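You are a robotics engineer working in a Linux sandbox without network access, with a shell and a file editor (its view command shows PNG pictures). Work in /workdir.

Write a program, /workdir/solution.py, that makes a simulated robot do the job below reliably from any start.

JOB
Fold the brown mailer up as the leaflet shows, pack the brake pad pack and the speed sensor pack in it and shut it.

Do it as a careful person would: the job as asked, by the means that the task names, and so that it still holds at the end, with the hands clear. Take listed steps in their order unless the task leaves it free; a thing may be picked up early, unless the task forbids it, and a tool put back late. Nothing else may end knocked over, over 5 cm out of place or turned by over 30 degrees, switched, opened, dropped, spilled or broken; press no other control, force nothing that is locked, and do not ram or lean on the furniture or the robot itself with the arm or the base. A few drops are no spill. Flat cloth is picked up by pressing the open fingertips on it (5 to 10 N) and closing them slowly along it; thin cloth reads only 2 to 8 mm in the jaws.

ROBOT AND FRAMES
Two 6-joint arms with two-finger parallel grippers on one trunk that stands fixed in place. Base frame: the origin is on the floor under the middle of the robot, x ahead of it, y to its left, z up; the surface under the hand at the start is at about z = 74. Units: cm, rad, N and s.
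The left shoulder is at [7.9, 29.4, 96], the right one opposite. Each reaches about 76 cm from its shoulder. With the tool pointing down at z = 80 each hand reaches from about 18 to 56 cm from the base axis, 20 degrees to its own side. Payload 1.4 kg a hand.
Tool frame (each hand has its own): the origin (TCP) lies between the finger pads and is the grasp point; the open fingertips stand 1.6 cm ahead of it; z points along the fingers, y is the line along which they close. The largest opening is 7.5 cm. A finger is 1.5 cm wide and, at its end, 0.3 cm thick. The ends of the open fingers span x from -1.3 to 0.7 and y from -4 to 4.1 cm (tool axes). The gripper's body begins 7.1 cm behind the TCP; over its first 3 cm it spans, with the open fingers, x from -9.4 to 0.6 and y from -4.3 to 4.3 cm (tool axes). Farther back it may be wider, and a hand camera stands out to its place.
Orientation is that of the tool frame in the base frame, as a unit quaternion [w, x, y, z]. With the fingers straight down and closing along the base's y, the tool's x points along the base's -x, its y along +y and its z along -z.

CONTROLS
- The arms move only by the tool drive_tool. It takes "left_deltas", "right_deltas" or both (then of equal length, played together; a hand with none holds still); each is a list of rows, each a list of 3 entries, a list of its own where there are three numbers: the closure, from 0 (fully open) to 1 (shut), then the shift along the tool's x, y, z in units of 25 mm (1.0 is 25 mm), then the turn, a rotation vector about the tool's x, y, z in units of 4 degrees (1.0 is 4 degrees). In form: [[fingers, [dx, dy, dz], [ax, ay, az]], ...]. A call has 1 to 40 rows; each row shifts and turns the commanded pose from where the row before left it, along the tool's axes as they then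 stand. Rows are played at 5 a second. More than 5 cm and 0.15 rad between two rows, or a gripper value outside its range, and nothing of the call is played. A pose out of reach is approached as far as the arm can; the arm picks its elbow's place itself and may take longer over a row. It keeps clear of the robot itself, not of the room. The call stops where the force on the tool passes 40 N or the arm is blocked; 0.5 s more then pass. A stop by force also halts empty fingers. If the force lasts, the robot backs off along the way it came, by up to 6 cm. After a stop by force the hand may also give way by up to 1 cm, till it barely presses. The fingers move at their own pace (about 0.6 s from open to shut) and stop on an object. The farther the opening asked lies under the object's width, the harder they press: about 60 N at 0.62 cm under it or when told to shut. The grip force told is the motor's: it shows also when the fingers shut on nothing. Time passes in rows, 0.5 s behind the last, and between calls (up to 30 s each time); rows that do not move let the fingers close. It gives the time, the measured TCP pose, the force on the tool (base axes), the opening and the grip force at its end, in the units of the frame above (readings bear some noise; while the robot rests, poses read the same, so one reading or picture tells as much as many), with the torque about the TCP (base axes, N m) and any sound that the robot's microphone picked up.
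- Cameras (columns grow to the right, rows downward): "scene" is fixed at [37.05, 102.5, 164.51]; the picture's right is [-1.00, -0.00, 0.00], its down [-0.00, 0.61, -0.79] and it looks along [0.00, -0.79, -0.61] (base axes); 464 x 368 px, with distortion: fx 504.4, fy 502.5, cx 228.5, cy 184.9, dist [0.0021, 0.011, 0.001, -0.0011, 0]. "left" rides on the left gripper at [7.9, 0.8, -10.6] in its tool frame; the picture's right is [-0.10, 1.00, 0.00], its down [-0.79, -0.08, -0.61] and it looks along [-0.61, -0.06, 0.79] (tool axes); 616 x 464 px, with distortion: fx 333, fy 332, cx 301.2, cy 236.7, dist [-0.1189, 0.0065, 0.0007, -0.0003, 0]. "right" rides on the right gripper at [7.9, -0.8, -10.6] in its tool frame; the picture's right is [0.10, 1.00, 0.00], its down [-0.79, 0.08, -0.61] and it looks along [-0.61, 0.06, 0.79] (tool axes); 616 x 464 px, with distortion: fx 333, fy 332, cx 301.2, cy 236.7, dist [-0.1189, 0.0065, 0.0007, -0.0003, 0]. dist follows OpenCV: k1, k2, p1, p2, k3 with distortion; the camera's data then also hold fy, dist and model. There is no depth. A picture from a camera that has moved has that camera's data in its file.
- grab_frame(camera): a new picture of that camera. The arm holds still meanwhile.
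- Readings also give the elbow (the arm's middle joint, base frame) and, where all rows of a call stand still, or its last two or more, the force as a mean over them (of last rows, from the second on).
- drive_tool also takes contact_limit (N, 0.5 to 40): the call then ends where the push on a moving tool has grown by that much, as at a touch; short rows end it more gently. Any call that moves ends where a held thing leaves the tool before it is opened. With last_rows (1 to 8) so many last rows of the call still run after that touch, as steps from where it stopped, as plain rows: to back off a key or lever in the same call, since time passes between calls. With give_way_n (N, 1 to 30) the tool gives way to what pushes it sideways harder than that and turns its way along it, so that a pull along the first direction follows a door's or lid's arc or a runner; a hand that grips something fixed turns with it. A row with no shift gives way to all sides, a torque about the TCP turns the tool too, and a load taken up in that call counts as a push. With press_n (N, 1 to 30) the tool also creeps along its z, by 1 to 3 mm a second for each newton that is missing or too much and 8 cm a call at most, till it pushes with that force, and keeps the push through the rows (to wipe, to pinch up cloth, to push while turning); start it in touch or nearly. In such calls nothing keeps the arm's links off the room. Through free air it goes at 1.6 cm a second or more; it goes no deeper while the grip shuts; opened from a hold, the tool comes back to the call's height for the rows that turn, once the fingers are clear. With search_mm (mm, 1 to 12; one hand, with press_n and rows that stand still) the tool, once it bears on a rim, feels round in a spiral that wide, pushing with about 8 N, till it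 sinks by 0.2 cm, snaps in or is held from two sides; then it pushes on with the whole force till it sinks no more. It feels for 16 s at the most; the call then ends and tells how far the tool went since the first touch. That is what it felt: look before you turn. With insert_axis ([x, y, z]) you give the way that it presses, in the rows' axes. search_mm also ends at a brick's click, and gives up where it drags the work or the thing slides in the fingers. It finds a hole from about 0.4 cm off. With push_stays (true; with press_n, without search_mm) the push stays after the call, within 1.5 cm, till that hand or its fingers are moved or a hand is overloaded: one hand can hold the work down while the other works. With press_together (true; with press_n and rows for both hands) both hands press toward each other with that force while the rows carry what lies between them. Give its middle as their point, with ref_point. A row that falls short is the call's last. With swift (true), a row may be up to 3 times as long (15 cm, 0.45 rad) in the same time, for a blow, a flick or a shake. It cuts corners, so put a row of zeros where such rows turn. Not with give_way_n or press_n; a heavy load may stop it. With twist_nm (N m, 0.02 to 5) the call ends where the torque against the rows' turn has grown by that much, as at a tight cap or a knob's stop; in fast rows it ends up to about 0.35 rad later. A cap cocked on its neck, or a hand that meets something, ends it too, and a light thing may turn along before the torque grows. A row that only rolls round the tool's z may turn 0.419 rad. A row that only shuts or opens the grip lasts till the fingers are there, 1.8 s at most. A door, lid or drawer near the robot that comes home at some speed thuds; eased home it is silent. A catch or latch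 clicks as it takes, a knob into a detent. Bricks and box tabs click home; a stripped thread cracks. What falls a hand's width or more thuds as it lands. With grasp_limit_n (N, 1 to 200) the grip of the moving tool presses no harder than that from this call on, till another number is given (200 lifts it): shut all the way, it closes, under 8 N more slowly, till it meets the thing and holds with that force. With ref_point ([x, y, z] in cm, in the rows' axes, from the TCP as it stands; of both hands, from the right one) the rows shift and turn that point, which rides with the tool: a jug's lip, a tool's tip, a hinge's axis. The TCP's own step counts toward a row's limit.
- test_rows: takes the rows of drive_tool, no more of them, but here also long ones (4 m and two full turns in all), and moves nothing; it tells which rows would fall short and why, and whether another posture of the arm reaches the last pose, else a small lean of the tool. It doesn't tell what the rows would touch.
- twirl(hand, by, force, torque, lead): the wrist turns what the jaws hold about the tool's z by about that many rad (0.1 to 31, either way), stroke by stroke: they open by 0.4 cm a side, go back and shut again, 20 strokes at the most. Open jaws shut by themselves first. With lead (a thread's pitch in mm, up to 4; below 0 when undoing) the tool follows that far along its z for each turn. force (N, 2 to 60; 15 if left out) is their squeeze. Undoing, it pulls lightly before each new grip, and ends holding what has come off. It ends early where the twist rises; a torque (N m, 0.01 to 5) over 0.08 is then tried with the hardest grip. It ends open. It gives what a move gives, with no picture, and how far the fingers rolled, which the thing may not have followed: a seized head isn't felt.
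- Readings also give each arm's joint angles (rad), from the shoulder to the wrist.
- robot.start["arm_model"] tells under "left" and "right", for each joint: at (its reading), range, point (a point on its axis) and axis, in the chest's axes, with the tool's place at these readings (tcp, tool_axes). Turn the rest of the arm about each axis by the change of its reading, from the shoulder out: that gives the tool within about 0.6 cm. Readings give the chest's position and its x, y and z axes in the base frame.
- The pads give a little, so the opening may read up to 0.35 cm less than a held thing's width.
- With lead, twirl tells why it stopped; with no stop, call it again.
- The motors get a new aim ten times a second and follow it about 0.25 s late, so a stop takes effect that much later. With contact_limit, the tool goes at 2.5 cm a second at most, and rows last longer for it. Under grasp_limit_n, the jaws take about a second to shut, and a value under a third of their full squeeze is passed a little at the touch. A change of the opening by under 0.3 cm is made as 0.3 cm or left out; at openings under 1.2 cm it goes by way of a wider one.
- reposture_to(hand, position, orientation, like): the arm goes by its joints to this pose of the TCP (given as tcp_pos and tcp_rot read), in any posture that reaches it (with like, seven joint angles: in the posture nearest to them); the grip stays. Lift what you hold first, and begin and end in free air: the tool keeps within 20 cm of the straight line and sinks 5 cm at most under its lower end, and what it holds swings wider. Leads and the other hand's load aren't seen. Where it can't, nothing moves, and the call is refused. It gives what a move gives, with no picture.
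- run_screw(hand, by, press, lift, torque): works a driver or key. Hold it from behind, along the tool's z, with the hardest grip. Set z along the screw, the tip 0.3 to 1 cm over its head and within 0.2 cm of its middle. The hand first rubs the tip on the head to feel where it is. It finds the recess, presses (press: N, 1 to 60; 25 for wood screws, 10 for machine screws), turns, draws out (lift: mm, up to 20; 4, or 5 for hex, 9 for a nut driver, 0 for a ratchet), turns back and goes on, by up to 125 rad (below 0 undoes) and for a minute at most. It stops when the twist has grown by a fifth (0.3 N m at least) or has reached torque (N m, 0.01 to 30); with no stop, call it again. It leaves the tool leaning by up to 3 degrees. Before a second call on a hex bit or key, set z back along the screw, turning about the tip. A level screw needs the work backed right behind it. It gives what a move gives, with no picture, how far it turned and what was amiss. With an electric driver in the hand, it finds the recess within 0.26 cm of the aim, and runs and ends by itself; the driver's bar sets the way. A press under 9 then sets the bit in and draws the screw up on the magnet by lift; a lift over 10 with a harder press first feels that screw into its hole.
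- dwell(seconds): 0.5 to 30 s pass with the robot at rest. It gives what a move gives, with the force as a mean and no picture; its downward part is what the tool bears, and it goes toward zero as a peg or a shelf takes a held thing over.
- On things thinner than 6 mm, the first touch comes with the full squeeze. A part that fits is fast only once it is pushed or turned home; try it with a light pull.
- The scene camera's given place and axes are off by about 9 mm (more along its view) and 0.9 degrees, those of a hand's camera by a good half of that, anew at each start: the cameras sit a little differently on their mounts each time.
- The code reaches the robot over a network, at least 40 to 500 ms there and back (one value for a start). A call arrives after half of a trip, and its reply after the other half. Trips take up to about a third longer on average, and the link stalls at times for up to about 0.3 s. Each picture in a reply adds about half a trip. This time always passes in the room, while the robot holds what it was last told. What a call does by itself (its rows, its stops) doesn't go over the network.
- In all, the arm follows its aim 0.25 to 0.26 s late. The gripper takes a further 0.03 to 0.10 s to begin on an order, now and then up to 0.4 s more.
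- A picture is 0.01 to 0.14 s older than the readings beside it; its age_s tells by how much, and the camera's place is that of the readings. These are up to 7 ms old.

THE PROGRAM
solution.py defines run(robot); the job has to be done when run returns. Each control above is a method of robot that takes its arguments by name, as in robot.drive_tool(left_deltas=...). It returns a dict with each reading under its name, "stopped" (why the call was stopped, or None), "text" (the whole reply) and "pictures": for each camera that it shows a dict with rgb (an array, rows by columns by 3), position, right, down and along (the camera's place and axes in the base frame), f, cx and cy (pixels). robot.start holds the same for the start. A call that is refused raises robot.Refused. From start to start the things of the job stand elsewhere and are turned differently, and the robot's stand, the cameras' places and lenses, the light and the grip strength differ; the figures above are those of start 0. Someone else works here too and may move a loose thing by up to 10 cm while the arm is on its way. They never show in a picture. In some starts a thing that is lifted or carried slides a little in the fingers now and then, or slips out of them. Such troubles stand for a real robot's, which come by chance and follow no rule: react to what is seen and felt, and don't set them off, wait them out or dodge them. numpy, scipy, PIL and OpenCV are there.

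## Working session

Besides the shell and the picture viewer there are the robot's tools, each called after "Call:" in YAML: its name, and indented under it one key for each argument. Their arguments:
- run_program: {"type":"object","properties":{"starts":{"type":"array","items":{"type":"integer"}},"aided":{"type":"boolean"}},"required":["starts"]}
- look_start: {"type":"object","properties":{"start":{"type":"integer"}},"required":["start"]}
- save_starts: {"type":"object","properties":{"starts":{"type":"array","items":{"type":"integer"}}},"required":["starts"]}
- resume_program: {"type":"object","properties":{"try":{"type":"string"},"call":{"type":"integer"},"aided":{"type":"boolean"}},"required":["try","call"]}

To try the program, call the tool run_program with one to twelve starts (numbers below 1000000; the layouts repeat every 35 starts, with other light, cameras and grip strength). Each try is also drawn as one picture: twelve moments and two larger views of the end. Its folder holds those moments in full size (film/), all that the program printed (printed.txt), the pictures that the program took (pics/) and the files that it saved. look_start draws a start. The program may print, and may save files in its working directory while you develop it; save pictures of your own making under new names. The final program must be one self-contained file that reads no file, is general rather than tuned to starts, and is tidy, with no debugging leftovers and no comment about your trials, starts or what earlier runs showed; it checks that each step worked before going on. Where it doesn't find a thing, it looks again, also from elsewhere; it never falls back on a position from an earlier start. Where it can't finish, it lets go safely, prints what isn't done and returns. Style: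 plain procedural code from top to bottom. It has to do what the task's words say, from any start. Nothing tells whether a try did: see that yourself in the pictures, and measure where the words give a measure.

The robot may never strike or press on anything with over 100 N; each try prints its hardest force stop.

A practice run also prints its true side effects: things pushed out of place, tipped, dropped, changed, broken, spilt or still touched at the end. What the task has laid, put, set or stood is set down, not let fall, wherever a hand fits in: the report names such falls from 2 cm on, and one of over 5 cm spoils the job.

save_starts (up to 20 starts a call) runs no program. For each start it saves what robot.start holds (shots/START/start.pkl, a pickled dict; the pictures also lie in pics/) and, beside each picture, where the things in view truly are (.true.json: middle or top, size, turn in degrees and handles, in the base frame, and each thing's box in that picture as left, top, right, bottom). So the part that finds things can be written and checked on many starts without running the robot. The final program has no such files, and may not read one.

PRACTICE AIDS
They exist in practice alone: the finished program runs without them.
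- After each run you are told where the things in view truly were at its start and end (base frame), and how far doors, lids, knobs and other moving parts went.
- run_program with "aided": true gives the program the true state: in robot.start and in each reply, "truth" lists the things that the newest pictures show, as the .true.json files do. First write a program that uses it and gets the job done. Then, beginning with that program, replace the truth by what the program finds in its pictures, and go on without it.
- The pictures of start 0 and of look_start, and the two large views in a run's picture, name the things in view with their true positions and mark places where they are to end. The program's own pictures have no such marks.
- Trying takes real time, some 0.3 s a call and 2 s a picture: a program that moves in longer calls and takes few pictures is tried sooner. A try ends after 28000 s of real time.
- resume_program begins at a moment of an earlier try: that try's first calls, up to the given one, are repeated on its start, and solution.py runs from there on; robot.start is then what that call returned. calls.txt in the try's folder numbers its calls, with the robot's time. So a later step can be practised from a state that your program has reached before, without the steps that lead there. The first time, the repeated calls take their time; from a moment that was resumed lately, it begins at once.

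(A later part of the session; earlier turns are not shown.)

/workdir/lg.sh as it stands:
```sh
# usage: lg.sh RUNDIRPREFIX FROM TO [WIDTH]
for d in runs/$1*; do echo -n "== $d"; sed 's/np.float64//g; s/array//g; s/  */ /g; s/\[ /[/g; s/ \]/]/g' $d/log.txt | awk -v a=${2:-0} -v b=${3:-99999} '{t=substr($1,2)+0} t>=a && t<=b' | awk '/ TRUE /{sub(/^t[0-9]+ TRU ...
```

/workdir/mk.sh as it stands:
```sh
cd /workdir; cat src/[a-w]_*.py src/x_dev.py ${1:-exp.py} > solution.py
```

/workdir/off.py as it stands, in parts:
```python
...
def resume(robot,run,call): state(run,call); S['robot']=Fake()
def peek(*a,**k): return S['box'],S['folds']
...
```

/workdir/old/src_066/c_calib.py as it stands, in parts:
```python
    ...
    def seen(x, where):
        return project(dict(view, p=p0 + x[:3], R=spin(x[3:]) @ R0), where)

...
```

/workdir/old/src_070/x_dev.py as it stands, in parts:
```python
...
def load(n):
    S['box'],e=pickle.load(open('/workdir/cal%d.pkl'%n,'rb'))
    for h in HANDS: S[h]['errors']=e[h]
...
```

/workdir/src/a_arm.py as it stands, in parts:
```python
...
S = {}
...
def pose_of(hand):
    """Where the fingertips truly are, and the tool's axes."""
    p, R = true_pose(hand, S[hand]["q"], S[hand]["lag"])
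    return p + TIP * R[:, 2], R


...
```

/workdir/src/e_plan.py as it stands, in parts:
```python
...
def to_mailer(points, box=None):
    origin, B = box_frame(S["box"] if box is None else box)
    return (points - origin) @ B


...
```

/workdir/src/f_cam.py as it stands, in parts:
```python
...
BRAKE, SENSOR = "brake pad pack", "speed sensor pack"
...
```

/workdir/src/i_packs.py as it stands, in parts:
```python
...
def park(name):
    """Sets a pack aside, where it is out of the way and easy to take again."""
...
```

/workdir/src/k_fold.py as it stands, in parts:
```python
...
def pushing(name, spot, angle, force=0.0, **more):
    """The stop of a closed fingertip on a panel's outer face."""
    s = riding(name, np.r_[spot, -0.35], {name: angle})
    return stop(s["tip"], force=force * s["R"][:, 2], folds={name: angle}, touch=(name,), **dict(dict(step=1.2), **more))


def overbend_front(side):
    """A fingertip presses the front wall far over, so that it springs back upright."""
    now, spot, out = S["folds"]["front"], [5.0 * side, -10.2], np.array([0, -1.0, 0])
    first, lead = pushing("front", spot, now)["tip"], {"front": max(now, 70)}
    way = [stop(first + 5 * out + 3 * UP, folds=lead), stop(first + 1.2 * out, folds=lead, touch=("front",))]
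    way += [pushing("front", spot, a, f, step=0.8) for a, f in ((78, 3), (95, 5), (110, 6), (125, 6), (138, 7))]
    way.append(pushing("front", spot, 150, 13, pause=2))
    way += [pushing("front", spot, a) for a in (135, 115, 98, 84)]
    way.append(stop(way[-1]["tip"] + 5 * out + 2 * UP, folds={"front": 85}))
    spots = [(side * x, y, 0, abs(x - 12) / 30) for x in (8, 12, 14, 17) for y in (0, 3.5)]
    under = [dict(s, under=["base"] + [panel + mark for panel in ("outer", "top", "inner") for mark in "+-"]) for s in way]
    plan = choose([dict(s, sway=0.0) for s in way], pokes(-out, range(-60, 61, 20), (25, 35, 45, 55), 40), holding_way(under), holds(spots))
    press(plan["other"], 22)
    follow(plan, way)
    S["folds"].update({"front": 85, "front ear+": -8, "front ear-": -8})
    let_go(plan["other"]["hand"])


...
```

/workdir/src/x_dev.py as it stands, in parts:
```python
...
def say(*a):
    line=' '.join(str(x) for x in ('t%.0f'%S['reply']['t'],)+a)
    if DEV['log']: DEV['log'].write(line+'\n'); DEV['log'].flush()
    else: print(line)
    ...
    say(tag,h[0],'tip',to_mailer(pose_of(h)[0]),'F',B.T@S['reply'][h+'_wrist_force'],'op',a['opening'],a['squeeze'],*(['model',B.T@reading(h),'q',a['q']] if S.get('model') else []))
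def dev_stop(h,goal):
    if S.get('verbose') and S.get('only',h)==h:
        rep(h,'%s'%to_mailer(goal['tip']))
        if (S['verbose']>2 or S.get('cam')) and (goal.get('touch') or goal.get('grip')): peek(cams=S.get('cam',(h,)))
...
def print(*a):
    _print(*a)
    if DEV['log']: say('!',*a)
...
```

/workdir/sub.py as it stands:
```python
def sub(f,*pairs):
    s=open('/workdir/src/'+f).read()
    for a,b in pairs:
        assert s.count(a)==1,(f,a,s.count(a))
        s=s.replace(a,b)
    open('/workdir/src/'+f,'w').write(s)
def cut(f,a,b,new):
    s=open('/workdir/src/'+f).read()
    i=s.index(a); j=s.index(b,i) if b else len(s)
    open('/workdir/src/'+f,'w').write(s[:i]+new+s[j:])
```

```bash
cd /workdir; cat > exp.py <<'E'
def run(robot):
    resume(robot,'107_start1',277)
    S.update(verbose=2,cam=('scene','right'),only='left')
    try: overbend_front(1)
    except Hitch as e: say('H',e)
    peek('end',('left','right','scene'))
E
sh mk.sh; cat src/i_packs.py; cat off.py
```

```text
# ---------------------------------------------------------------- the packs

def at_pack(x, y, yaw, height, **more):
    """The stop of a hand over a pack that lies, in the mailer's frame, with its length along a heading."""
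    return stop([x, y, 0.45 + height], turn("z", yaw - 90), sway=0.03, **more)


def pose_in_mailer(pack):
    return np.r_[to_mailer(pack["at"])[:2], pack["yaw"] - S["box"][2]]


def find_pack(name):
    """Makes sure that a pack's place is known, by looking from here or else from elsewhere."""
    if name in S["packs"] or note_pack(name, [look(hand) for hand in HANDS]) or note_pack(name, views_round(2)):
        return
    if not any(note_pack(name, look_round(headings)) for headings in SWEEPS):
        raise Hitch("the %s is not to be seen" % name)


def taking_way(name, pose, height):
    width, more = S["packs"][name]["size"][1], dict(grip=(name,), touch=("base",))
    gape = min(width + 2.6, JAW)
    return [at_pack(*pose, 7, opening=gape), at_pack(*pose, 2.6, opening=gape, exact=0.25, **more),
            at_pack(*pose, 0.1, opening=gape, step=0.4, pause=0.2, near=1.1, **more), at_pack(*pose, 0.1, opening=width - 0.55, rows=4, pause=0.2, **more),
            at_pack(*pose, height, opening=width - 0.55, **more)]


def putting_way(name, pose, floor, height):
    width, more = S["packs"][name]["size"][1], dict(grip=(name,), touch=("base",))
    way = [at_pack(*pose, z, opening=width - 0.55, exact=0.25, **more) for z in (height, floor + 1.1)]
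    way[1]["near"] = 1.2
    way.append(at_pack(*pose, floor, opening=width - 0.55, step=0.4, **more))
    return way + [at_pack(*pose, z, opening=width + 0.9, **more) for z in (floor, floor + 1, max(height, 8))]


def between(a, b):
    """Some stops on the straight way from one stop to another."""
    return [dict(a, tip=a["tip"] + t * (b["tip"] - a["tip"]), R=a["R"] @ spin(t * unspin(a["R"].T @ b["R"]))) for t in (0.25, 0.5, 0.75)]


def plan_carry(name, goals, height):
    """How a hand takes a pack to the first of some goals (x, y, heading, floor) that it can: (plan, turn, goal), or None."""
    start, options = pose_in_mailer(S["packs"][name]), shifted(straddles([1, 0, 0], np.arange(-45, 46, 2.5)), [(0, -1, 0, 0)])
    takes = [(half, taking_way(name, start + [0, 0, half], height)) for half in (0, 180)]
    takes = [(half, way) for half, way in takes if any(rate(hand, way, options, 1) for hand in HANDS)]
    for goal in goals if takes else []:
        plans = [(best_plan(way + between(way[-1], put[0]) * (height < 5) + put, options), half, goal)
                 for half, way in takes for put in [putting_way(name, goal[:3], goal[3], height)]]
        plans = [plan for plan in plans if plan[0] and plan[0]["score"] > 0.15]
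        if plans:
            return max(plans, key=lambda plan: plan[0]["score"] - plan[0]["cost"])


def carry_pack(name, plan, half, goal, height):
    """Takes a pack, as it is seen from above it, and sets it down, as it is seen in the hand."""
    hand, expected = plan["hand"], pose_in_mailer(S["packs"][name]) + [0, 0, half]
    dev_plan(plan)
    travel(hand, in_room(plan, taking_way(name, expected, height))[0])
    if not note_pack(name, [look(hand)]):
        raise Hitch("the pack is not where it was")
    change = pose_in_mailer(S["packs"][name]) - expected
    change[2] = wrap(2 * change[2]) / 2
    if np.abs(change * [1, 1, 0.2]).max() > 3:
        raise Hitch("the pack has moved")
    take, put = taking_way(name, expected + change, height), putting_way(name, goal[:3], goal[3], height)
    del S["packs"][name]
    go(plan, take[1:-1])
    if abs(S[hand]["opening"] - take[-1]["opening"] - 0.4) > 0.7 or S[hand]["squeeze"] < 8:
        raise Hitch("the fingers did not close on the pack")
    S[hand]["load"] = 3.5
    go(plan, take[-1:])
    if height > 5:
        travel(hand, in_room(plan, put)[0])
        view = look(hand)
        track([view, look(OTHER[hand])])
        tip = pose_of(hand)[0]
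        sight = sight_pack(name, developed(view), tip[2] - 0.55, 0.5)
        slid = to_mailer(sight["at"]) - to_mailer(tip) + plan["shift"] + [0, 0, 0.55] if sight["miss"] < 0.5 else np.zeros(3)
        slid[1] -= np.clip(slid[1], -0.2, 0.7)
        dev_note("slid", slid, sight)
        put = [dict(s, tip=s["tip"] - np.clip(slid, [0, -3, -1], [0, 3, 0])) for s in put]
    go(plan, put[:1])
    if S[hand]["squeeze"] < 8:
        raise Hitch("the pack has slipped out")
    go(plan, put[1:3])
    S[hand]["load"] = 0.0
    go(plan, [dict(put[3], rows=3)] + put[4:])


def slide_pack(name, toward, aside=0.0):
    """A fingertip, pressing on a pack so far from its middle, slides it by a step in the mailer's frame."""
    pack = S["packs"][name]
    end, more = turn("z", pose_in_mailer(pack)[2])[:, 0], dict(grip=(name,), sway=0.03)
    top = to_mailer(pack["at"]) + pack["size"][2] * UP + aside * end * np.sign(end @ toward)
    way = [stop(top + 6 * UP, **more), stop(top + UP, exact=0.3, **more), stop(top, step=0.3, **more), stop(top, force=-5 * UP, **more),
           stop(top + toward, force=3 * unit(toward) - 5 * UP, step=0.8, **more), stop(top + toward, **more), stop(top + toward + 6 * UP, **more)]
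    plan = choose(way, pokes([1, 0], range(0, 360, 30), (0, 20, 35, 50), 0))
    del S["packs"][name]
    travel(plan["hand"], in_room(plan, way)[0])
    go(plan, way[1:])


def draw_nearer(name):
    """Slides a pack that no hand can take toward the nearer arm."""
    at = S["packs"][name]["at"]
    toward = np.array([36, 22 * np.sign(at[1]), at[2]]) - at
    slide_pack(name, toward * min(1, 11 / np.linalg.norm(toward)) @ box_frame(S["box"])[1], 1.5)


def in_the_way(places):
    """Whether packs at some places would be in the way of the mailer or the hands."""
    return np.min([np.linalg.norm(places[..., :2] - middle, axis=-1) for middle in S["needed"]], 0) < 31


def park(name):
    """Sets a pack aside, where it is out of the way and easy to take again."""
    find_pack(name)
    places, goals = GRID[::3, ::3].reshape(-1, 3), []
    reach = places[:, :2] - np.c_[6 + 0 * places[:, 0], 30 * np.sign(places[:, 1])]
    cost = np.linalg.norm(places - S["packs"][name]["at"], axis=1) / 4 + np.abs(np.linalg.norm(reach, axis=1) - 36)
    fine = (S["inside"][cell(places)] > 7) & (S["apart"][cell(places)] > 7) & ~in_the_way(places) & (cost < 45) & (places[:, 0] > 8)
    for other, pack in S["packs"].items():
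        fine &= (other == name) | (np.linalg.norm(places - pack["at"], axis=1) > 13)
    for shift in ((2.5, 0, 0), (-2.5, 0, 0), (0, 2.5, 0), (0, -2.5, 0)):
        fine &= ~in_the_way(places + shift)
    for k in [k for k in np.argsort(cost) if fine[k]][:60:2]:
        goals.append(np.r_[to_mailer(places[k])[:2], np.degrees(np.arctan2(reach[k, 1], reach[k, 0])) - S["box"][2], 0.0])
    carry = plan_carry(name, goals, 2.8)
    if carry:
        carry_pack(name, *carry, 2.8)
    else:
        draw_nearer(name)
    find_pack(name)


def in_box(name):
    return name in S["packs"] and (np.abs(to_mailer(S["packs"][name]["at"])) < [7, 3.2, 2.6]).all()


def stowed(name):
    """Whether a pack lies in the box and leaves room for the tuck behind the front wall."""
    return in_box(name) and to_mailer(S["packs"][name]["at"])[1] - PACKS[name][0] / 2 > -5.0


def put_in(name, side):
    """Lays a pack in one half of the box."""
    find_pack(name)
    if stowed(name):
        return
    if in_box(name):
        slide_pack(name, np.array([0, 0.8 - to_mailer(S["packs"][name]["at"])[1], 0]))
    else:
        carry = plan_carry(name, [np.array([2.95 * side, 0.5, 90, 0.3])], 9)
        if not carry:
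            return park(name) if near_to(S["home"], 1.5) else carry_box(S["home"])
        carry_pack(name, *carry, 9)
    withdraw()
    find_pack(name)
import glob
exec(compile(''.join(open(f).read() for f in sorted(glob.glob('/workdir/src/[a-w]_*.py'))+['/workdir/src/x_dev.py']),'all','exec'))
def play(aims,**o):
    for h,s in aims.items():
        a=S[h]; a['aim'],a['asked']=s[-1]; a['opening']=a['asked']; a['q']=S[h].get('last',a['aim']); a['lag']=np.zeros(6)
    S['reply']['t']+=.2*max(len(s) for s in aims.values())+.7
    return True
_af=against_friction
def against_friction(hand,route):
    S[hand]['last']=route[-1][0]; return _af(hand,route)
def settle(*a,**k): pass
def wait(s): pass
def mark(*a): pass
def look(hand): return {'hand':hand}
def developed(v): return v
def track(*a,**k): return True
def sight_pack(*a,**k): return {'miss':9}
def note_pack(name,views):
    S['packs'][name]=dict(S['true'][name]); return True
_cp=carry_pack
def carry_pack(name,plan,half,goal,height):
    for h in HANDS: S[h]['squeeze']=50
    _cp(name,plan,half,goal,height)
    S['true'][name].update(at=to_room([goal[0],goal[1],goal[3]]),yaw=goal[2]+S['box'][2]); say('carried',name[:5],S['true'][name]['at'])
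_pp=draw_nearer
def draw_nearer(name):
    p=S['true'][name]; _pp(name); h='left' if p['at'][1]>0 else 'right'; t=np.array([36,22*SIDE[h],TABLE])-p['at']; p['at']=p['at']+t*min(1,11/np.linalg.norm(t)); say('pulled',name[:5],p['at'])
_go=go
def go(plan,way):
    _go(plan,way)
    if way and way[-1]['opening']<1.1 and way[-1]['opening']>.8: S['clicks']=1
def layout(n):
    import json
    class R: start=pickle.load(open('/workdir/shots/%d/start.pkl'%n,'rb'))
    set_up(R); S['reply']=dict(S['reply']); S['robot']=Fake(); T={}
    for f in glob.glob('/workdir/shots/%d/pics/*.true.json'%n):
        d=json.load(open(f))
        for t in (d if isinstance(d,list) else d.get('things',[])): T[t['name']]=t
    S['true']={k:dict(at=np.r_[T[k]['centre'][:2],TABLE],yaw=T[k]['yaw'],size=PACKS[k]) for k in PACKS}
    S['packs']=copy.deepcopy(S['true']); S['box']=np.r_[T['brown mailer']['centre'][:2],T['brown mailer']['yaw']]
    m=glob.glob('/workdir/maps/%d.pkl'%n)
    if m: S['inside'],S['apart']=pickle.load(open(m[0],'rb'))
    else: S['inside']=GRID[...,0]-22
def survey(): pass
def state(run,call):
    S.clear(); S.update(pickle.load(open(run_dir(run)+'/state_%d.pkl'%call,'rb'))); S['reply']={'t':0}; S.setdefault('fixed',{}); S['attempt']=0; S['verbose']=0; S.pop('only',0); S.pop('cam',0); S['robot']=Fake(); S['true']=copy.deepcopy(S['packs'])
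_choose=choose
def choose(way,options,*a,**k):
    try: return _choose(way,options,*a,**k)
    except Hitch:
        if S.get('why',1):
            for h in HANDS: print(' why',h,'each',[len(rate(h,[s],options,999)) for s in way],'cum',[len(rate(h,way[:i+1],options,999)) for i in range(len(way))],'other',len(rate(OTHER[h],a[0],a[1],999)) if a and a[0] else '')
        raise
class Fake:
    n=0; start={'t':0}
    def grab_frame(s,**k): return {}
def resume(robot,run,call): state(run,call); S['robot']=Fake()
def peek(*a,**k): return S['box'],S['folds']
def rep(*a,**k): pass
class Planned(Exception): pass
def score_of(f,n=1):
    """scores of the first n plans that f makes"""
    global dev_plan
    import copy
    got=[]; old=dev_plan; keep=copy.deepcopy({k:v for k,v in S.items() if k!='robot'}); S['why']=0
    def dev_plan(p):
        got.append(p)
        if len(got)>=n: raise Planned
    try: f()
    except (Planned,Hitch): pass
    dev_plan=old; S.pop('hold',None); S.update(keep)
    return got
def explain(hand,way,options,top=2):
    """per stop: joint room, body gap, card clearance (and which) for the best options"""
    res=[]
    for o in options:
        row=[]
        for s in in_room(dict(axes=o[0],shift=o[2] if len(o)>2 else np.zeros(3)),way):
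            q,room=inverse(hand,s['tip']-TIP*s['R'][:,2],s['R'])
            row.append((q,(room-.03)/.15,(gap_to_body(hand,q)-.8-np.linalg.norm(s['force'])/8)/2.5,s))
        if min(min(r[1],r[2]) for r in row)<-1.5: continue
        cl=[clearance(*arm_balls(hand,r[0],r[3]['opening']),r[3]) for r in row]
        res.append((min(min(r[1],r[2],c) for r,c in zip(row,cl)),o,row,cl))
    for sc,o,row,cl in sorted(res,key=lambda r:-r[0])[:top]:
        out=[]
        for k,(r,c) in enumerate(zip(row,cl)):
            if min(r[1],r[2],c)<max(sc+.3,.5):
                if c<min(r[1],r[2]):
                    C,rad=arm_balls(hand,r[0],r[3]['opening']); at=r[3]; worst=(9,)
                    for n in list(PANELS):
                        if n in at.get('grip',()) or n in at.get('touch',()) or n in at.get('clasp',()): continue
                        g=dict(gaps_to_card(to_mailer(C,at.get('box')),dict(S['folds'],**at.get('folds',{}))))[n]-rad
                        if n in SWAYING: g=g-at.get('sway',.1)*np.maximum(C[:,2]-77,0)
                        g=g/np.where(np.arange(len(rad))<FINGERS,.5,1.3); i=g.argmin()
                        worst=min(worst,(g[i],n,'fing' if i<FINGERS else 'body' if i<FINGERS+14 else 'cam' if i<FINGERS+17 else 'arm'))
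                    out.append('%d:%.1f %s'%(k,c,'/'.join(worst[1:]) if worst[0]<c+.05 else 'touched/table'))
                else: out.append('%d:%s%.1f'%(k,'joint' if r[1]<r[2] else 'chest',min(r[1],r[2]))+(' q%s'%r[0][3:].round(1) if r[1]<r[2] else ''))
        print(' %s %.2f %s |'%(hand,sc,ang(o[0])),'; '.join(out))
def why(f,top=2):
    global choose
    old=choose
    def choose(way,options,ow=None,oo=None,hands=HANDS):
        for h in hands: explain(h,way,options,top)
        if ow:
            print(' other:')
            for h in hands: explain(OTHER[h],ow,oo,1)
        raise Planned
    try: f()
    except Planned: pass
    choose=old
print=_print
```

Call:
resume_program:
  try: "107_start1"
  call: 277
  aided: true

```text
start 1: the program ran to its end; ended at 710 s after 52 calls; force stops 0; side effects: none; picture: runs/108_start1/film.png
truly, at the start (base frame, cm): brown mailer middle [49.8, -9.5, 74.1], turned -114.0 degrees; brake pad pack middle [40.8, 19.3, 74.8], turned -9.0 degrees; brown mailer inside top [50.2, -9.7, 74.3], turned -114.0 degrees; speed sensor pack middle [54.4, -38.2, 74.8], turned 180.0 degrees; brown mailer right front ear middle [37.5, -16.5, 74.1], turned to -0.0 degrees (shut 90.0, open 0.0); brown mailer right inner wall middle [42.2, -26.5, 74.1], turned to 0.0 degrees (shut 90.0, open 0.0); brown mailer right wall top middle [43.5, -23.6, 74.1], turned to 0.0 degrees (shut 90.0, open 0.0); brown mailer right outer wall middle [44.8, -20.7, 74.1], turned to -0.0 degrees (shut 90.0, open 0.0); brown mailer front wall middle [42.1, -6.0, 74.1], turned to 0.0 degrees (shut 90.0, open 0.0); brown mailer right back ear middle [52.8, -23.4, 74.1], turned to 0.0 degrees (shut 90.0, open 0.0); brown mailer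 left front ear middle [46.9, 4.4, 74.1], turned to -0.0 degrees (shut 90.0, open 0.0); brown mailer back wall middle [57.7, -13.0, 74.1], turned to -0.0 degrees (shut 90.0, open 0.0); brown mailer right lid wing middle [61.2, -25.9, 74.1], turned to 0.0 degrees (shut 90.0, open 0.0); brown mailer left outer wall middle [54.9, 1.7, 74.1], turned to -0.0 degrees (shut 90.0, open 0.0); brown mailer left wall top middle [56.2, 4.6, 74.1], turned to 0.0 degrees (shut 90.0, open 0.0); brown mailer left inner wall middle [57.5, 7.5, 74.1], turned to 0.0 degrees (shut 90.0, open 0.0)
truly, at the end (base frame, cm): brown mailer middle [43.1, -0.6, 74.1], turned -90.0 degrees; brake pad pack middle [39.5, 42.1, 74.8], turned 20.0 degrees; brown mailer inside top [43.5, -0.6, 74.3], turned -90.0 degrees; speed sensor pack middle [39.9, -41.5, 74.8], turned 161.0 degrees; brown mailer right wall top middle [43.1, -16.1, 74.2], turned to 0.7 degrees (shut 90.0, open 0.0); brown mailer right outer wall middle [43.1, -12.8, 74.1], turned to -0.0 degrees (shut 90.0, open 0.0); brown mailer right inner wall middle [43.1, -19.2, 74.2], turned to -0.0 degrees (shut 90.0, open 0.0); brown mailer right back ear middle [50.0, -12.1, 76.6], turned to 0.1 degrees (shut 90.0, open 0.0); brown mailer front wall middle [35.8, -0.5, 76.5], turned to 53.9 degrees (shut 90.0, open 0.0); brown mailer right front ear middle [35.8, -12.0, 76.4], turned to 0.0 degrees (shut 90.0, open 0.0); brown mailer right lid wing middle [53.8, -10.9, 84.3], turned to 0.1 degrees (shut 90.0, open 0.0); brown mailer back wall middle [50.1, -0.6, 76.8], turned to 63.5 degrees (shut 90.0, open 0.0); brown mailer left front ear middle [35.9, 10.9, 76.4], turned to 0.1 degrees (shut 90.0, open 0.0); brown mailer lid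 middle [53.8, -0.6, 84.3], turned to -0.1 degrees (shut 90.0, open 0.0); brown mailer left outer wall middle [43.1, 11.7, 74.2], turned to 0.3 degrees (shut 90.0, open 0.0); brown mailer tuck flap middle [57.4, -0.6, 91.4], turned to 0.2 degrees (shut 90.0, open 0.0)
truly, parts that move: brown mailer right front ear turns from 90 (shut) to 0 (open) degrees: -0 at the start, -0 to 0.2 on the way, 0 at the end; brown mailer right inner wall turns from 90 (shut) to 0 (open) degrees: 0 at the start, -0.1 to 0 on the way, -0 at the end; brown mailer right wall top turns from 90 (shut) to 0 (open) degrees: 0 at the start, 0 to 0.7 on the way, 0.7 at the end; brown mailer right outer wall turns from 90 (shut) to 0 (open) degrees: -0 at the start, -0.9 to 1.9 on the way, -0 at the end; brown mailer front wall turns from 90 (shut) to 0 (open) degrees: 0 at the start, -10.5 to 116.8 on the way, 53.9 at the end; brown mailer right back ear turns from 90 (shut) to 0 (open) degrees: 0 at the start, -0.6 to 0.2 on the way, 0.1 at the end; brown mailer left front ear turns from 90 (shut) to 0 (open) degrees: -0 at the start, -0 to 0.1 on the way, 0.1 at the end; brown mailer back wall turns from 90 (shut) to 0 (open) degrees: -0 at the start, -0.1 to 135.8 on the way, 63.5 at the end
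```

```bash
cd /workdir; sh lg.sh 108 0 9999 220; ls runs/108_start1/pics | tail -30 | tr '\n' ' '
```

```text
== runs/108_start1
t635 plan left 1.00 [0. 0. 0.] tilt25 az70 | [12. 3.5 0.] tilt40 az150
t647 obs281 lr 0.92 [43.1 -1. -90.3] err[0. -0.2 -0.3] 
t665 obs290 l 0.85 [43.4 -0.8 -90.7] err[0.3 -0.2 -0.7] 
t668 [5. -9.5 3.9] l tip [4.8 -9.5 4.1] F [-8.6 -7.7 3.6] op 0.0 45.8 => [43.1 -0.6 -90.] front=61 back=64
t671 [5. -7.1 4.5] l tip [4.9 -6. 5.1] F [-8. -8.9 1.1] op 0.0 45.3 => [43.1 -0.6 -90.] front=94
t674 [5. -5.8 4.7] l tip [4.8 -3.2 6.1] F [-5.4 -6.2 2.2] op 0.0 45.8 => [43.1 -0.6 -90.] front=65
t677 [5. -4.6 4.6] l tip [4.9 -2. 5.5] F [-6.9 -8. 2.] op 0.0 45.5 => [43.1 -0.6 -90.] 
t680 [5. -3.4 4.2] l tip [4.1 -0.9 4.3] F [-7.7 -8.7 1.3] op 0.0 45.0 => [43.1 -0.6 -90.] 
t683 [5. -2.6 3.6] l tip [3.9 -0.8 3.] F [-8.2 -8.6 2.2] op 0.0 45.1 => [43.1 -0.6 -90.] 
t688 [5. -2. 2.9] l tip [2.4 -1. 0.5] F [-5.5 -7.7 4.4] op 0.0 45.4 => [43.1 -0.6 -90.] 
t692 [5. -2.8 3.7] l tip [4.5 -3.1 3.] F [0.8 2.8 -5.] op 0.0 45.2 => [43.1 -0.6 -90.] 
t694 [5. -4.2 4.5] l tip [5. -4. 4.4] F [7.5 8.7 -1.8] op 0.0 45.3 => [43.1 -0.6 -90.] 
t697 [5. -5.5 4.7] l tip [4.8 -5.5 4.4] F [6.8 7.6 -2.5] op 0.0 45.4 => [43.1 -0.6 -89.9] 
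t700 [5. -6.6 4.6] l tip [4.8 -6.7 4.2] F [7.4 6.7 -1.8] op 0.0 45.5 => [43.1 -0.6 -89.9] 
t703 [5. -11.6 6.6] l tip [5.1 -11.4 6.7] F [6.9 5.1 -3.5] op 0.0 45.3 => end [43.1 -0.6 -90.1] front=54 back=64
354_scene.json 354_scene.png 355_right.json 355_right.png 357_scene.json 357_scene.png 358_right.json 358_right.png 360_scene.json 360_scene.png 361_right.json 361_right.png 363_scene.json 363_scene.png 364_right.json 364_right.png 366_scene.json 366_scene.png 367_right.json 367_right.png 369_scene.json 369_scene.png 370_right.json 370_right.png 374_left.json 374_left.png 375_right.json 375_right.png 376_scene.json 376_scene.png 
```

```bash
cd /workdir; cat > /tmp/e.py <<'E'
exec(open('/workdir/sub.py').read())
sub('k_fold.py',("now, spot, out = S[\"folds\"][\"front\"], [5.0 * side, -10.2]","now, spot, out = S[\"folds\"][\"front\"], [5.0 * side, -9.9]"),
("""    way += [pushing("front", spot, a, f, step=0.8) for a, f in ((78, 3), (95, 5), (110, 6), (125, 6), (138, 7))]
    way.append(pushing("front", spot, 150, 13, pause=2))
""","""    way += [pushing("front", spot, a, f, step=0.8, exact=0.3, mend=2.5) for a, f in ((80, 0.5), (100, 1.5), (118, 2.5), (134, 3.5))]
    way += [pushing("front", spot, 150, 5, step=0.8, exact=0.2, mend=2.5), pushing("front", spot, 150, 5, pause=2)]
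"""))
sub('x_dev.py',("def dev_stop(h,goal):","""_settle=settle
def settle(h,goal,*a,**k):
    if S.get('verbose',0)>1 and S.get('only',h)==h: say('   before settle',to_mailer(pose_of(h)[0])-to_mailer(goal['tip']))
    _settle(h,goal,*a,**k)
def dev_stop(h,goal):"""))
E
python3 /tmp/e.py; sh mk.sh; sh lg.sh 107_start5 380 9999 200 | head -40
```

```text
== runs/107_start5
t382 obs185 lr 0.91 [42.2 -0.3 -90.8] err[-0.7 0.5 0.5]  M185
t382 plan left 1.00 [0. 0. 0.] tilt25 az70 | [12. 0. 0.] tilt40 az180
t394 obs188 lr 0.86 [42.3 -0.2 -90.8] err[-0.6 0.6 0.6] 
t405 obs193 l 0.84 [42.5 -0.2 -91.] err[-0.5 0.6 0.4] 
t431 obs201 lr 0.90 [42.2 -0.4 -90.9] err[-0.7 0.5 0.6]  M201
t431 plan left 1.00 [0. 0. 0.] tilt45 az30 | [12. 0. 0.] tilt40 az180
t442 obs204 lr 0.85 [42.3 -0.3 -90.7] err[-0.6 0.5 0.7] 
t455 obs208 l 0.75 [42.3 -0.4 -90.7] err[-0.6 0.4 0.5] 
t480 obs216 lr 0.90 [42.2 -0.3 -90.8] err[-0.7 0.5 0.5]  M216
t480 plan left 1.00 [0. 0. 0.] tilt35 az50 | [14. 3.5 0.] tilt40 az150
t492 obs219 lr 0.87 [42.2 -0.3 -90.7] err[-0.7 0.5 0.7] 
t506 obs224 l 0.78 [42.4 -0.3 -90.5] err[-0.6 0.5 0.6] 
t533 obs232 lr 0.89 [42.3 -0.2 -90.5] err[-0.7 0.5 0.6]  M232
t533 plan left 1.00 [0. 0. 0.] tilt25 az70 | [12. 0. 0.] tilt40 az180
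t544 obs235 lr 0.89 [42.4 -0.2 -90.4] err[-0.6 0.6 0.7] 
t556 obs241 l 0.86 [42.5 -0.1 -90.5] err[-0.5 0.6 0.5] 
t581 obs249 lr 0.89 [42.3 -0.2 -90.3] err[-0.7 0.5 0.7]  M249
t581 GAVE UP could not stand the front wall up
t581 ! GAVE UP could not stand the front wall up => end [43.1 -0.7 -91.] front?=64 back?=63 fe+=-7 fe-=-7
```

Call:
resume_program:
  try: "107_start1"
  call: 277
  aided: true

```text
start 1: the program ran to its end; ended at 720 s after 61 calls; force stops 0; side effects: none; picture: runs/109_start1/film.png
truly, at the start (base frame, cm): brown mailer middle [49.8, -9.5, 74.1], turned -114.0 degrees; brake pad pack middle [40.8, 19.3, 74.8], turned -9.0 degrees; brown mailer inside top [50.2, -9.7, 74.3], turned -114.0 degrees; speed sensor pack middle [54.4, -38.2, 74.8], turned 180.0 degrees; brown mailer right front ear middle [37.5, -16.5, 74.1], turned to -0.0 degrees (shut 90.0, open 0.0); brown mailer right inner wall middle [42.2, -26.5, 74.1], turned to 0.0 degrees (shut 90.0, open 0.0); brown mailer right wall top middle [43.5, -23.6, 74.1], turned to 0.0 degrees (shut 90.0, open 0.0); brown mailer right outer wall middle [44.8, -20.7, 74.1], turned to -0.0 degrees (shut 90.0, open 0.0); brown mailer front wall middle [42.1, -6.0, 74.1], turned to 0.0 degrees (shut 90.0, open 0.0); brown mailer right back ear middle [52.8, -23.4, 74.1], turned to 0.0 degrees (shut 90.0, open 0.0); brown mailer left front ear middle [46.9, 4.4, 74.1], turned to -0.0 degrees (shut 90.0, open 0.0); brown mailer back wall middle [57.7, -13.0, 74.1], turned to -0.0 degrees (shut 90.0, open 0.0); brown mailer right lid wing middle [61.2, -25.9, 74.1], turned to 0.0 degrees (shut 90.0, open 0.0); brown mailer left outer wall middle [54.9, 1.7, 74.1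], turned to -0.0 degrees (shut 90.0, open 0.0); brown mailer left wall top middle [56.2, 4.6, 74.1], turned to 0.0 degrees (shut 90.0, open 0.0); brown mailer left inner wall middle [57.5, 7.5, 74.1], turned to 0.0 degrees (shut 90.0, open 0.0)
truly, at the end (base frame, cm): brown mailer middle [43.2, -0.8, 74.2], turned -90.0 degrees; brake pad pack middle [39.5, 42.1, 74.8], turned 20.0 degrees; brown mailer inside top [43.6, -0.8, 74.3], turned -90.0 degrees; speed sensor pack middle [39.9, -41.5, 74.8], turned 161.0 degrees; brown mailer right wall top middle [43.1, -16.3, 74.2], turned to 0.6 degrees (shut 90.0, open 0.0); brown mailer right inner wall middle [43.1, -19.4, 74.2], turned to -0.0 degrees (shut 90.0, open 0.0); brown mailer right outer wall middle [43.1, -13.0, 74.1], turned to -0.0 degrees (shut 90.0, open 0.0); brown mailer right front ear middle [36.9, -12.2, 76.9], turned to -10.1 degrees (shut 90.0, open 0.0); brown mailer right back ear middle [50.0, -12.3, 76.6], turned to 0.1 degrees (shut 90.0, open 0.0); brown mailer front wall middle [37.4, -0.7, 77.0], turned to 86.9 degrees (shut 90.0, open 0.0); brown mailer right lid wing middle [53.9, -11.2, 84.3], turned to 0.1 degrees (shut 90.0, open 0.0); brown mailer back wall middle [50.2, -0.8, 76.8], turned to 63.5 degrees (shut 90.0, open 0.0); brown mailer left front ear middle [37.0, 10.7, 76.9], turned to -10.1 degrees (shut 90.0, open 0.0); brown mailer lid middle [53.9, -0.8, 84.3], turned to -0.1 degrees (shut 90.0, open 0.0); brown mailer left outer wall middle [43.3, 11.5, 74.1], turned to -0.0 degrees (shut 90.0, open 0.0); brown mailer tuck flap middle [57.5, -0.9, 91.4], turned to 0.2 degrees (shut 90.0, open 0.0)
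truly, parts that move: brown mailer right front ear turns from 90 (shut) to 0 (open) degrees: -0 at the start, -24.8 to -0 on the way, -10.1 at the end; brown mailer right inner wall turns from 90 (shut) to 0 (open) degrees: 0 at the start, 0 to 0 on the way, -0 at the end; brown mailer right wall top turns from 90 (shut) to 0 (open) degrees: 0 at the start, 0 to 0.6 on the way, 0.6 at the end; brown mailer right outer wall turns from 90 (shut) to 0 (open) degrees: -0 at the start, -0.1 to -0 on the way, -0 at the end; brown mailer front wall turns from 90 (shut) to 0 (open) degrees: 0 at the start, 0 to 147.1 on the way, 86.9 at the end; brown mailer right back ear turns from 90 (shut) to 0 (open) degrees: 0 at the start, 0 to 0.1 on the way, 0.1 at the end; brown mailer left front ear turns from 90 (shut) to 0 (open) degrees: -0 at the start, -24.8 to 0.1 on the way, -10.1 at the end; brown mailer back wall turns from 90 (shut) to 0 (open) degrees: -0 at the start, -0 to 63.5 on the way, 63.5 at the end
```

```bash
cd /workdir; sh lg.sh 109 0 9999 220
```

```text
== runs/109_start1
t635 plan left 1.00 [0. 0. 0.] tilt25 az70 | [12. 0. 0.] tilt40 az180
t647 obs281 lr 0.91 [43.1 -0.9 -90.3] err[0. -0.1 -0.3] 
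t663 obs288 l 0.87 [43.4 -0.9 -90.9] err[0.2 -0.2 -0.9] 
t665 [5. -9.3 3.6] l tip [4.7 -9.6 3.9] F [-7. -7.2 3.4] op 0.0 45.8 => [43.1 -0.8 -90.] front=61 back=64
t669 before settle [-0.3 -0.1 0.4]
t671 [5. -6.9 4.2] l tip [4.9 -6.6 4.4] F [-1.2 -0. 6.2] op 0.0 45.3 => [43.1 -0.8 -90.] front=92
t674 before settle [-0.1 -0.3 0.]
t674 [5. -5.4 4.4] l tip [4.9 -5.7 4.4] F [-7.1 -9.6 1.] op 0.0 45.4 => [43.1 -0.8 -90.] front=101
t677 before settle [-0. -0.3 -0.]
t679 [5. -4.1 4.1] l tip [5. -4.3 4.1] F [-6.5 -11.6 2.6] op 0.0 45.2 => [43.1 -0.8 -90.1] front=120
t682 before settle [-0.3 -0.2 -0.2]
t686 [5. -3.1 3.6] l tip [4.9 -3.2 3.4] F [-8.5 -7.7 4.5] op 0.0 45.6 => [43.2 -0.8 -90.2] front=134
t689 before settle [-0.1 -0.7 0.3]
t694 [5. -2.2 2.7] l tip [5. -2.5 2.5] F [6.8 0.4 4.1] op 0.0 45.0 => [43.2 -0.8 -90.3] front=147 fe+=-25 fe-=-25
t698 [5. -2.2 2.7] l tip [4.8 -2.4 2.6] F [2.1 -1.5 0.7] op 0.0 45.7 => [43.2 -0.8 -90.4] fe+=-23 fe-=-23
t701 [5. -3. 3.5] l tip [5.1 -3.3 3.5] F [6.4 6.8 -2.4] op 0.0 45.3 => [43.2 -0.8 -90.3] front=132 fe+=-10 fe-=-10
t704 [5. -4.3 4.2] l tip [5.1 -4.4 4.3] F [7.1 7.5 -2.2] op 0.0 45.6 => [43.2 -0.8 -90.4] front=116
t707 [5. -5.6 4.4] l tip [4.8 -5.9 4.1] F [6.2 6.7 -2.8] op 0.0 46.1 => [43.2 -0.8 -90.3] front=101
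t710 [5. -6.6 4.3] l tip [4.7 -6.5 4.2] F [7.2 7.7 -3.1] op 0.0 45.6 => [43.2 -0.8 -90.4] front=94
t713 [5. -11.6 6.3] l tip [5.2 -11.5 6.4] F [7.4 6.2 -2.3] op 0.0 44.7 => end [43.2 -0.8 -90.4] front=87 back=64 fe+=-10 fe-=-10
```

```bash
cd /workdir; cat > exp.py <<'E'
def run(robot):
    resume(robot,'107_start1',53)
    S.update(verbose=2,only='right')
    try: park(SENSOR)
    except Hitch as e: say('H',e); say(pose_of('right')[0])
E
sh mk.sh; sed -n 50,75p runs/107_start1/calls.txt | cut -c1-200
```

```text
50 100.2 s grab_frame
51 105.6 s drive_tool
52 106.2 s grab_frame
53 107.1 s grab_frame
54 113.8 s drive_tool
55 114.3 s grab_frame
56 116.3 s drive_tool
57 117.5 s drive_tool
58 118.7 s drive_tool
59 120.0 s drive_tool
60 121.1 s drive_tool
61 123.7 s drive_tool
62 125.7 s drive_tool
63 127.1 s drive_tool
64 130.0 s drive_tool
65 131.3 s drive_tool
66 132.7 s drive_tool
67 133.9 s drive_tool
68 135.7 s drive_tool
69 137.4 s drive_tool
70 142.8 s drive_tool
71 143.3 s grab_frame
72 144.1 s grab_frame
73 144.9 s grab_frame
74 145.7 s grab_frame
75 151.4 s drive_tool
```

Call:
resume_program:
  try: "107_start1"
  call: 53
  aided: true

```text
start 1: the program ran to its end; ended at 138 s after 17 calls; force stops 0; side effects: sensor pack is still touched; picture: runs/110_start1/film.png
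truly, at the start (base frame, cm): brown mailer middle [49.8, -9.5, 74.1], turned -114.0 degrees; brake pad pack middle [40.8, 19.3, 74.8], turned -9.0 degrees; brown mailer inside top [50.2, -9.7, 74.3], turned -114.0 degrees; speed sensor pack middle [54.4, -38.2, 74.8], turned 180.0 degrees; brown mailer right front ear middle [37.5, -16.5, 74.1], turned to -0.0 degrees (shut 90.0, open 0.0); brown mailer right inner wall middle [42.2, -26.5, 74.1], turned to 0.0 degrees (shut 90.0, open 0.0); brown mailer right wall top middle [43.5, -23.6, 74.1], turned to 0.0 degrees (shut 90.0, open 0.0); brown mailer right outer wall middle [44.8, -20.7, 74.1], turned to -0.0 degrees (shut 90.0, open 0.0); brown mailer front wall middle [42.1, -6.0, 74.1], turned to 0.0 degrees (shut 90.0, open 0.0); brown mailer right back ear middle [52.8, -23.4, 74.1], turned to 0.0 degrees (shut 90.0, open 0.0); brown mailer left front ear middle [46.9, 4.4, 74.1], turned to -0.0 degrees (shut 90.0, open 0.0); brown mailer back wall middle [57.7, -13.0, 74.1], turned to -0.0 degrees (shut 90.0, open 0.0); brown mailer right lid wing middle [61.2, -25.9, 74.1], turned to 0.0 degrees (shut 90.0, open 0.0); brown mailer left outer wall middle [54.9, 1.7, 74.1], turned to -0.0 degrees (shut 90.0, open 0.0); brown mailer left wall top middle [56.2, 4.6, 74.1], turned to 0.0 degrees (shut 90.0, open 0.0); brown mailer left inner wall middle [57.5, 7.5, 74.1], turned to 0.0 degrees (shut 90.0, open 0.0)
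truly, at the end (base frame, cm): brown mailer middle [49.8, -9.5, 74.1], turned -114.0 degrees; brake pad pack middle [39.5, 42.1, 74.8], turned 20.0 degrees; brown mailer inside top [50.2, -9.7, 74.3], turned -114.0 degrees; speed sensor pack middle [39.2, -41.0, 74.9], turned 159.0 degrees; brown mailer right inner wall middle [42.2, -26.5, 74.1], turned to 0.0 degrees (shut 90.0, open 0.0); brown mailer right wall top middle [43.5, -23.6, 74.1], turned to 0.0 degrees (shut 90.0, open 0.0); brown mailer right outer wall middle [44.8, -20.7, 74.1], turned to -0.0 degrees (shut 90.0, open 0.0); brown mailer right back ear middle [52.8, -23.4, 74.1], turned to 0.0 degrees (shut 90.0, open 0.0); brown mailer right front ear middle [37.5, -16.5, 74.1], turned to -0.0 degrees (shut 90.0, open 0.0); brown mailer right lid wing middle [61.2, -25.9, 74.1], turned to 0.0 degrees (shut 90.0, open 0.0); brown mailer left front ear middle [46.9, 4.4, 74.1], turned to -0.0 degrees (shut 90.0, open 0.0); brown mailer back wall middle [57.7, -13.0, 74.1], turned to -0.0 degrees (shut 90.0, open 0.0); brown mailer front wall middle [42.1, -6.0, 74.1], turned to 0.0 degrees (shut 90.0, open 0.0); brown mailer left inner wall middle [57.5, 7.5, 74.1], turned to 0.0 degrees (shut 90.0, open 0.0); brown mailer left wall top middle [56.2, 4.6, 74.1], turned to 0.0 degrees (shut 90.0, open 0.0); brown mailer lid middle [65.3, -16.5, 74.1], turned to -0.0 degrees (shut 90.0, open 0.0)
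truly, parts that move: brown mailer right front ear turns from 90 (shut) to 0 (open) degrees: -0 at the start, -0 to -0 on the way, -0 at the end; brown mailer right inner wall turns from 90 (shut) to 0 (open) degrees: 0 at the start, 0 to 0 on the way, 0 at the end; brown mailer right wall top turns from 90 (shut) to 0 (open) degrees: 0 at the start, 0 to 0 on the way, 0 at the end; brown mailer right outer wall turns from 90 (shut) to 0 (open) degrees: -0 at the start, -0 to -0 on the way, -0 at the end; brown mailer front wall turns from 90 (shut) to 0 (open) degrees: 0 at the start, 0 to 0 on the way, 0 at the end; brown mailer right back ear turns from 90 (shut) to 0 (open) degrees: 0 at the start, 0 to 0 on the way, 0 at the end; brown mailer left front ear turns from 90 (shut) to 0 (open) degrees: -0 at the start, -0 to -0 on the way, -0 at the end; brown mailer back wall turns from 90 (shut) to 0 (open) degrees: -0 at the start, -0 to -0 on the way, -0 at the end
```

```bash
cd /workdir; sh lg.sh 110 0 9999 220
```

```text
== runs/110_start1
t109 plan right 1.00 [0. -1. 0.] tilt8 az90 
t115 pack speed (([54.6, -38.4, 73.9]), -1, (1.7), (0.13)) ([54.4, -38.2, 74.8], 180.0)
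t117 before settle [0. -0.6 -0.8]
t122 [24.4 15.4 3.] r tip [24.8 15.2 3.1] F [-0.3 -0.8 -4.2] op 7.1 0.0
t125 [24.4 15.4 0.5] r tip [24.1 14.9 0.6] F [-1.4 8.3 7.9] op 7.1 0.0
t127 [24.4 15.4 0.5] r tip [24.5 15.2 0.5] F [-2.5 8.1 1.] op 4.43 46.8
t128 [24.4 15.4 3.2] r tip [24.6 14.7 1.4] F [-0.3 -0. -5.7] op 4.43 47.1
t131 before settle [-0. -0.7 -0.8]
t136 [33.5 3.5 3.2] r tip [33.6 3. 2.8] F [0.6 0.2 -5.9] op 4.42 47.1
t137 before settle [-0.3 -0.9 -1.1]
t137 [33.5 3.5 1.5] r tip [33.3 2.6 0.5] F [0.8 0.2 4.6] op 4.42 47.0
t137 H the right hand was held up
t137 [38.3 -41. 74.5]
```

```bash
cd /workdir; cat > t.py <<'E'
import pickle,glob,numpy as np
np.set_printoptions(precision=0,suppress=True,linewidth=200)
for d in sorted(glob.glob('runs/107_*')+glob.glob('runs/106_*')):
    for h in ('left','right'):
        P=[];seen=set()
        for f in sorted(glob.glob(d+'/obs_*.pkl')):
            S=pickle.load(open(f,'rb'))['S']; a=S[h]
            if a['force'].any() or a['load']: continue
            k=tuple(a['q'].round(3))
            if k in seen: continue
            seen.add(k); P.append((a['aim']-a['q'])*1e3)
        P=np.array(P)
        print(d[5:],h[0],len(P),'up',np.array([np.percentile(p[p>0],70) if (p>0).any() else 0 for p in P.T]),'down',np.array([np.percentile(-p[p<0],70) if (p<0).any() else 0 for p in P.T]))
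E
python3 t.py
```

```text
106_start3 l 2 up [ 0. 80.  0. 38. 18. 19.] down [ 7. 17. 71.  0. 21. 22.]
106_start3 r 2 up [ 0.  0. 23. 16. 30. 16.] down [10. 36.  0.  0.  0.  0.]
107_start1 l 34 up [ 4. 26. 17. 20. 15. 18.] down [ 4. 28. 14. 25. 17. 14.]
107_start1 r 28 up [ 9. 28. 29. 34. 23. 23.] down [ 6. 21. 42. 30. 14. 46.]
107_start2 l 54 up [ 3. 24. 15. 14. 17. 17.] down [ 5. 25. 16. 21. 19. 14.]
107_start2 r 56 up [ 5. 20. 11. 26. 27. 19.] down [10. 26. 21. 22. 24. 22.]
107_start4 l 52 up [ 5. 27.  9. 23. 22. 16.] down [ 6. 26. 24. 19. 21. 14.]
107_start4 r 49 up [ 7. 22. 21. 16. 23. 19.] down [ 6. 27. 17. 20. 20. 15.]
107_start5 l 25 up [ 3. 22. 10. 18. 14.  9.] down [ 4. 19. 18. 14. 14. 16.]
107_start5 r 23 up [ 9. 25. 10. 16. 18. 15.] down [ 5. 27. 23. 13. 18. 21.]
```

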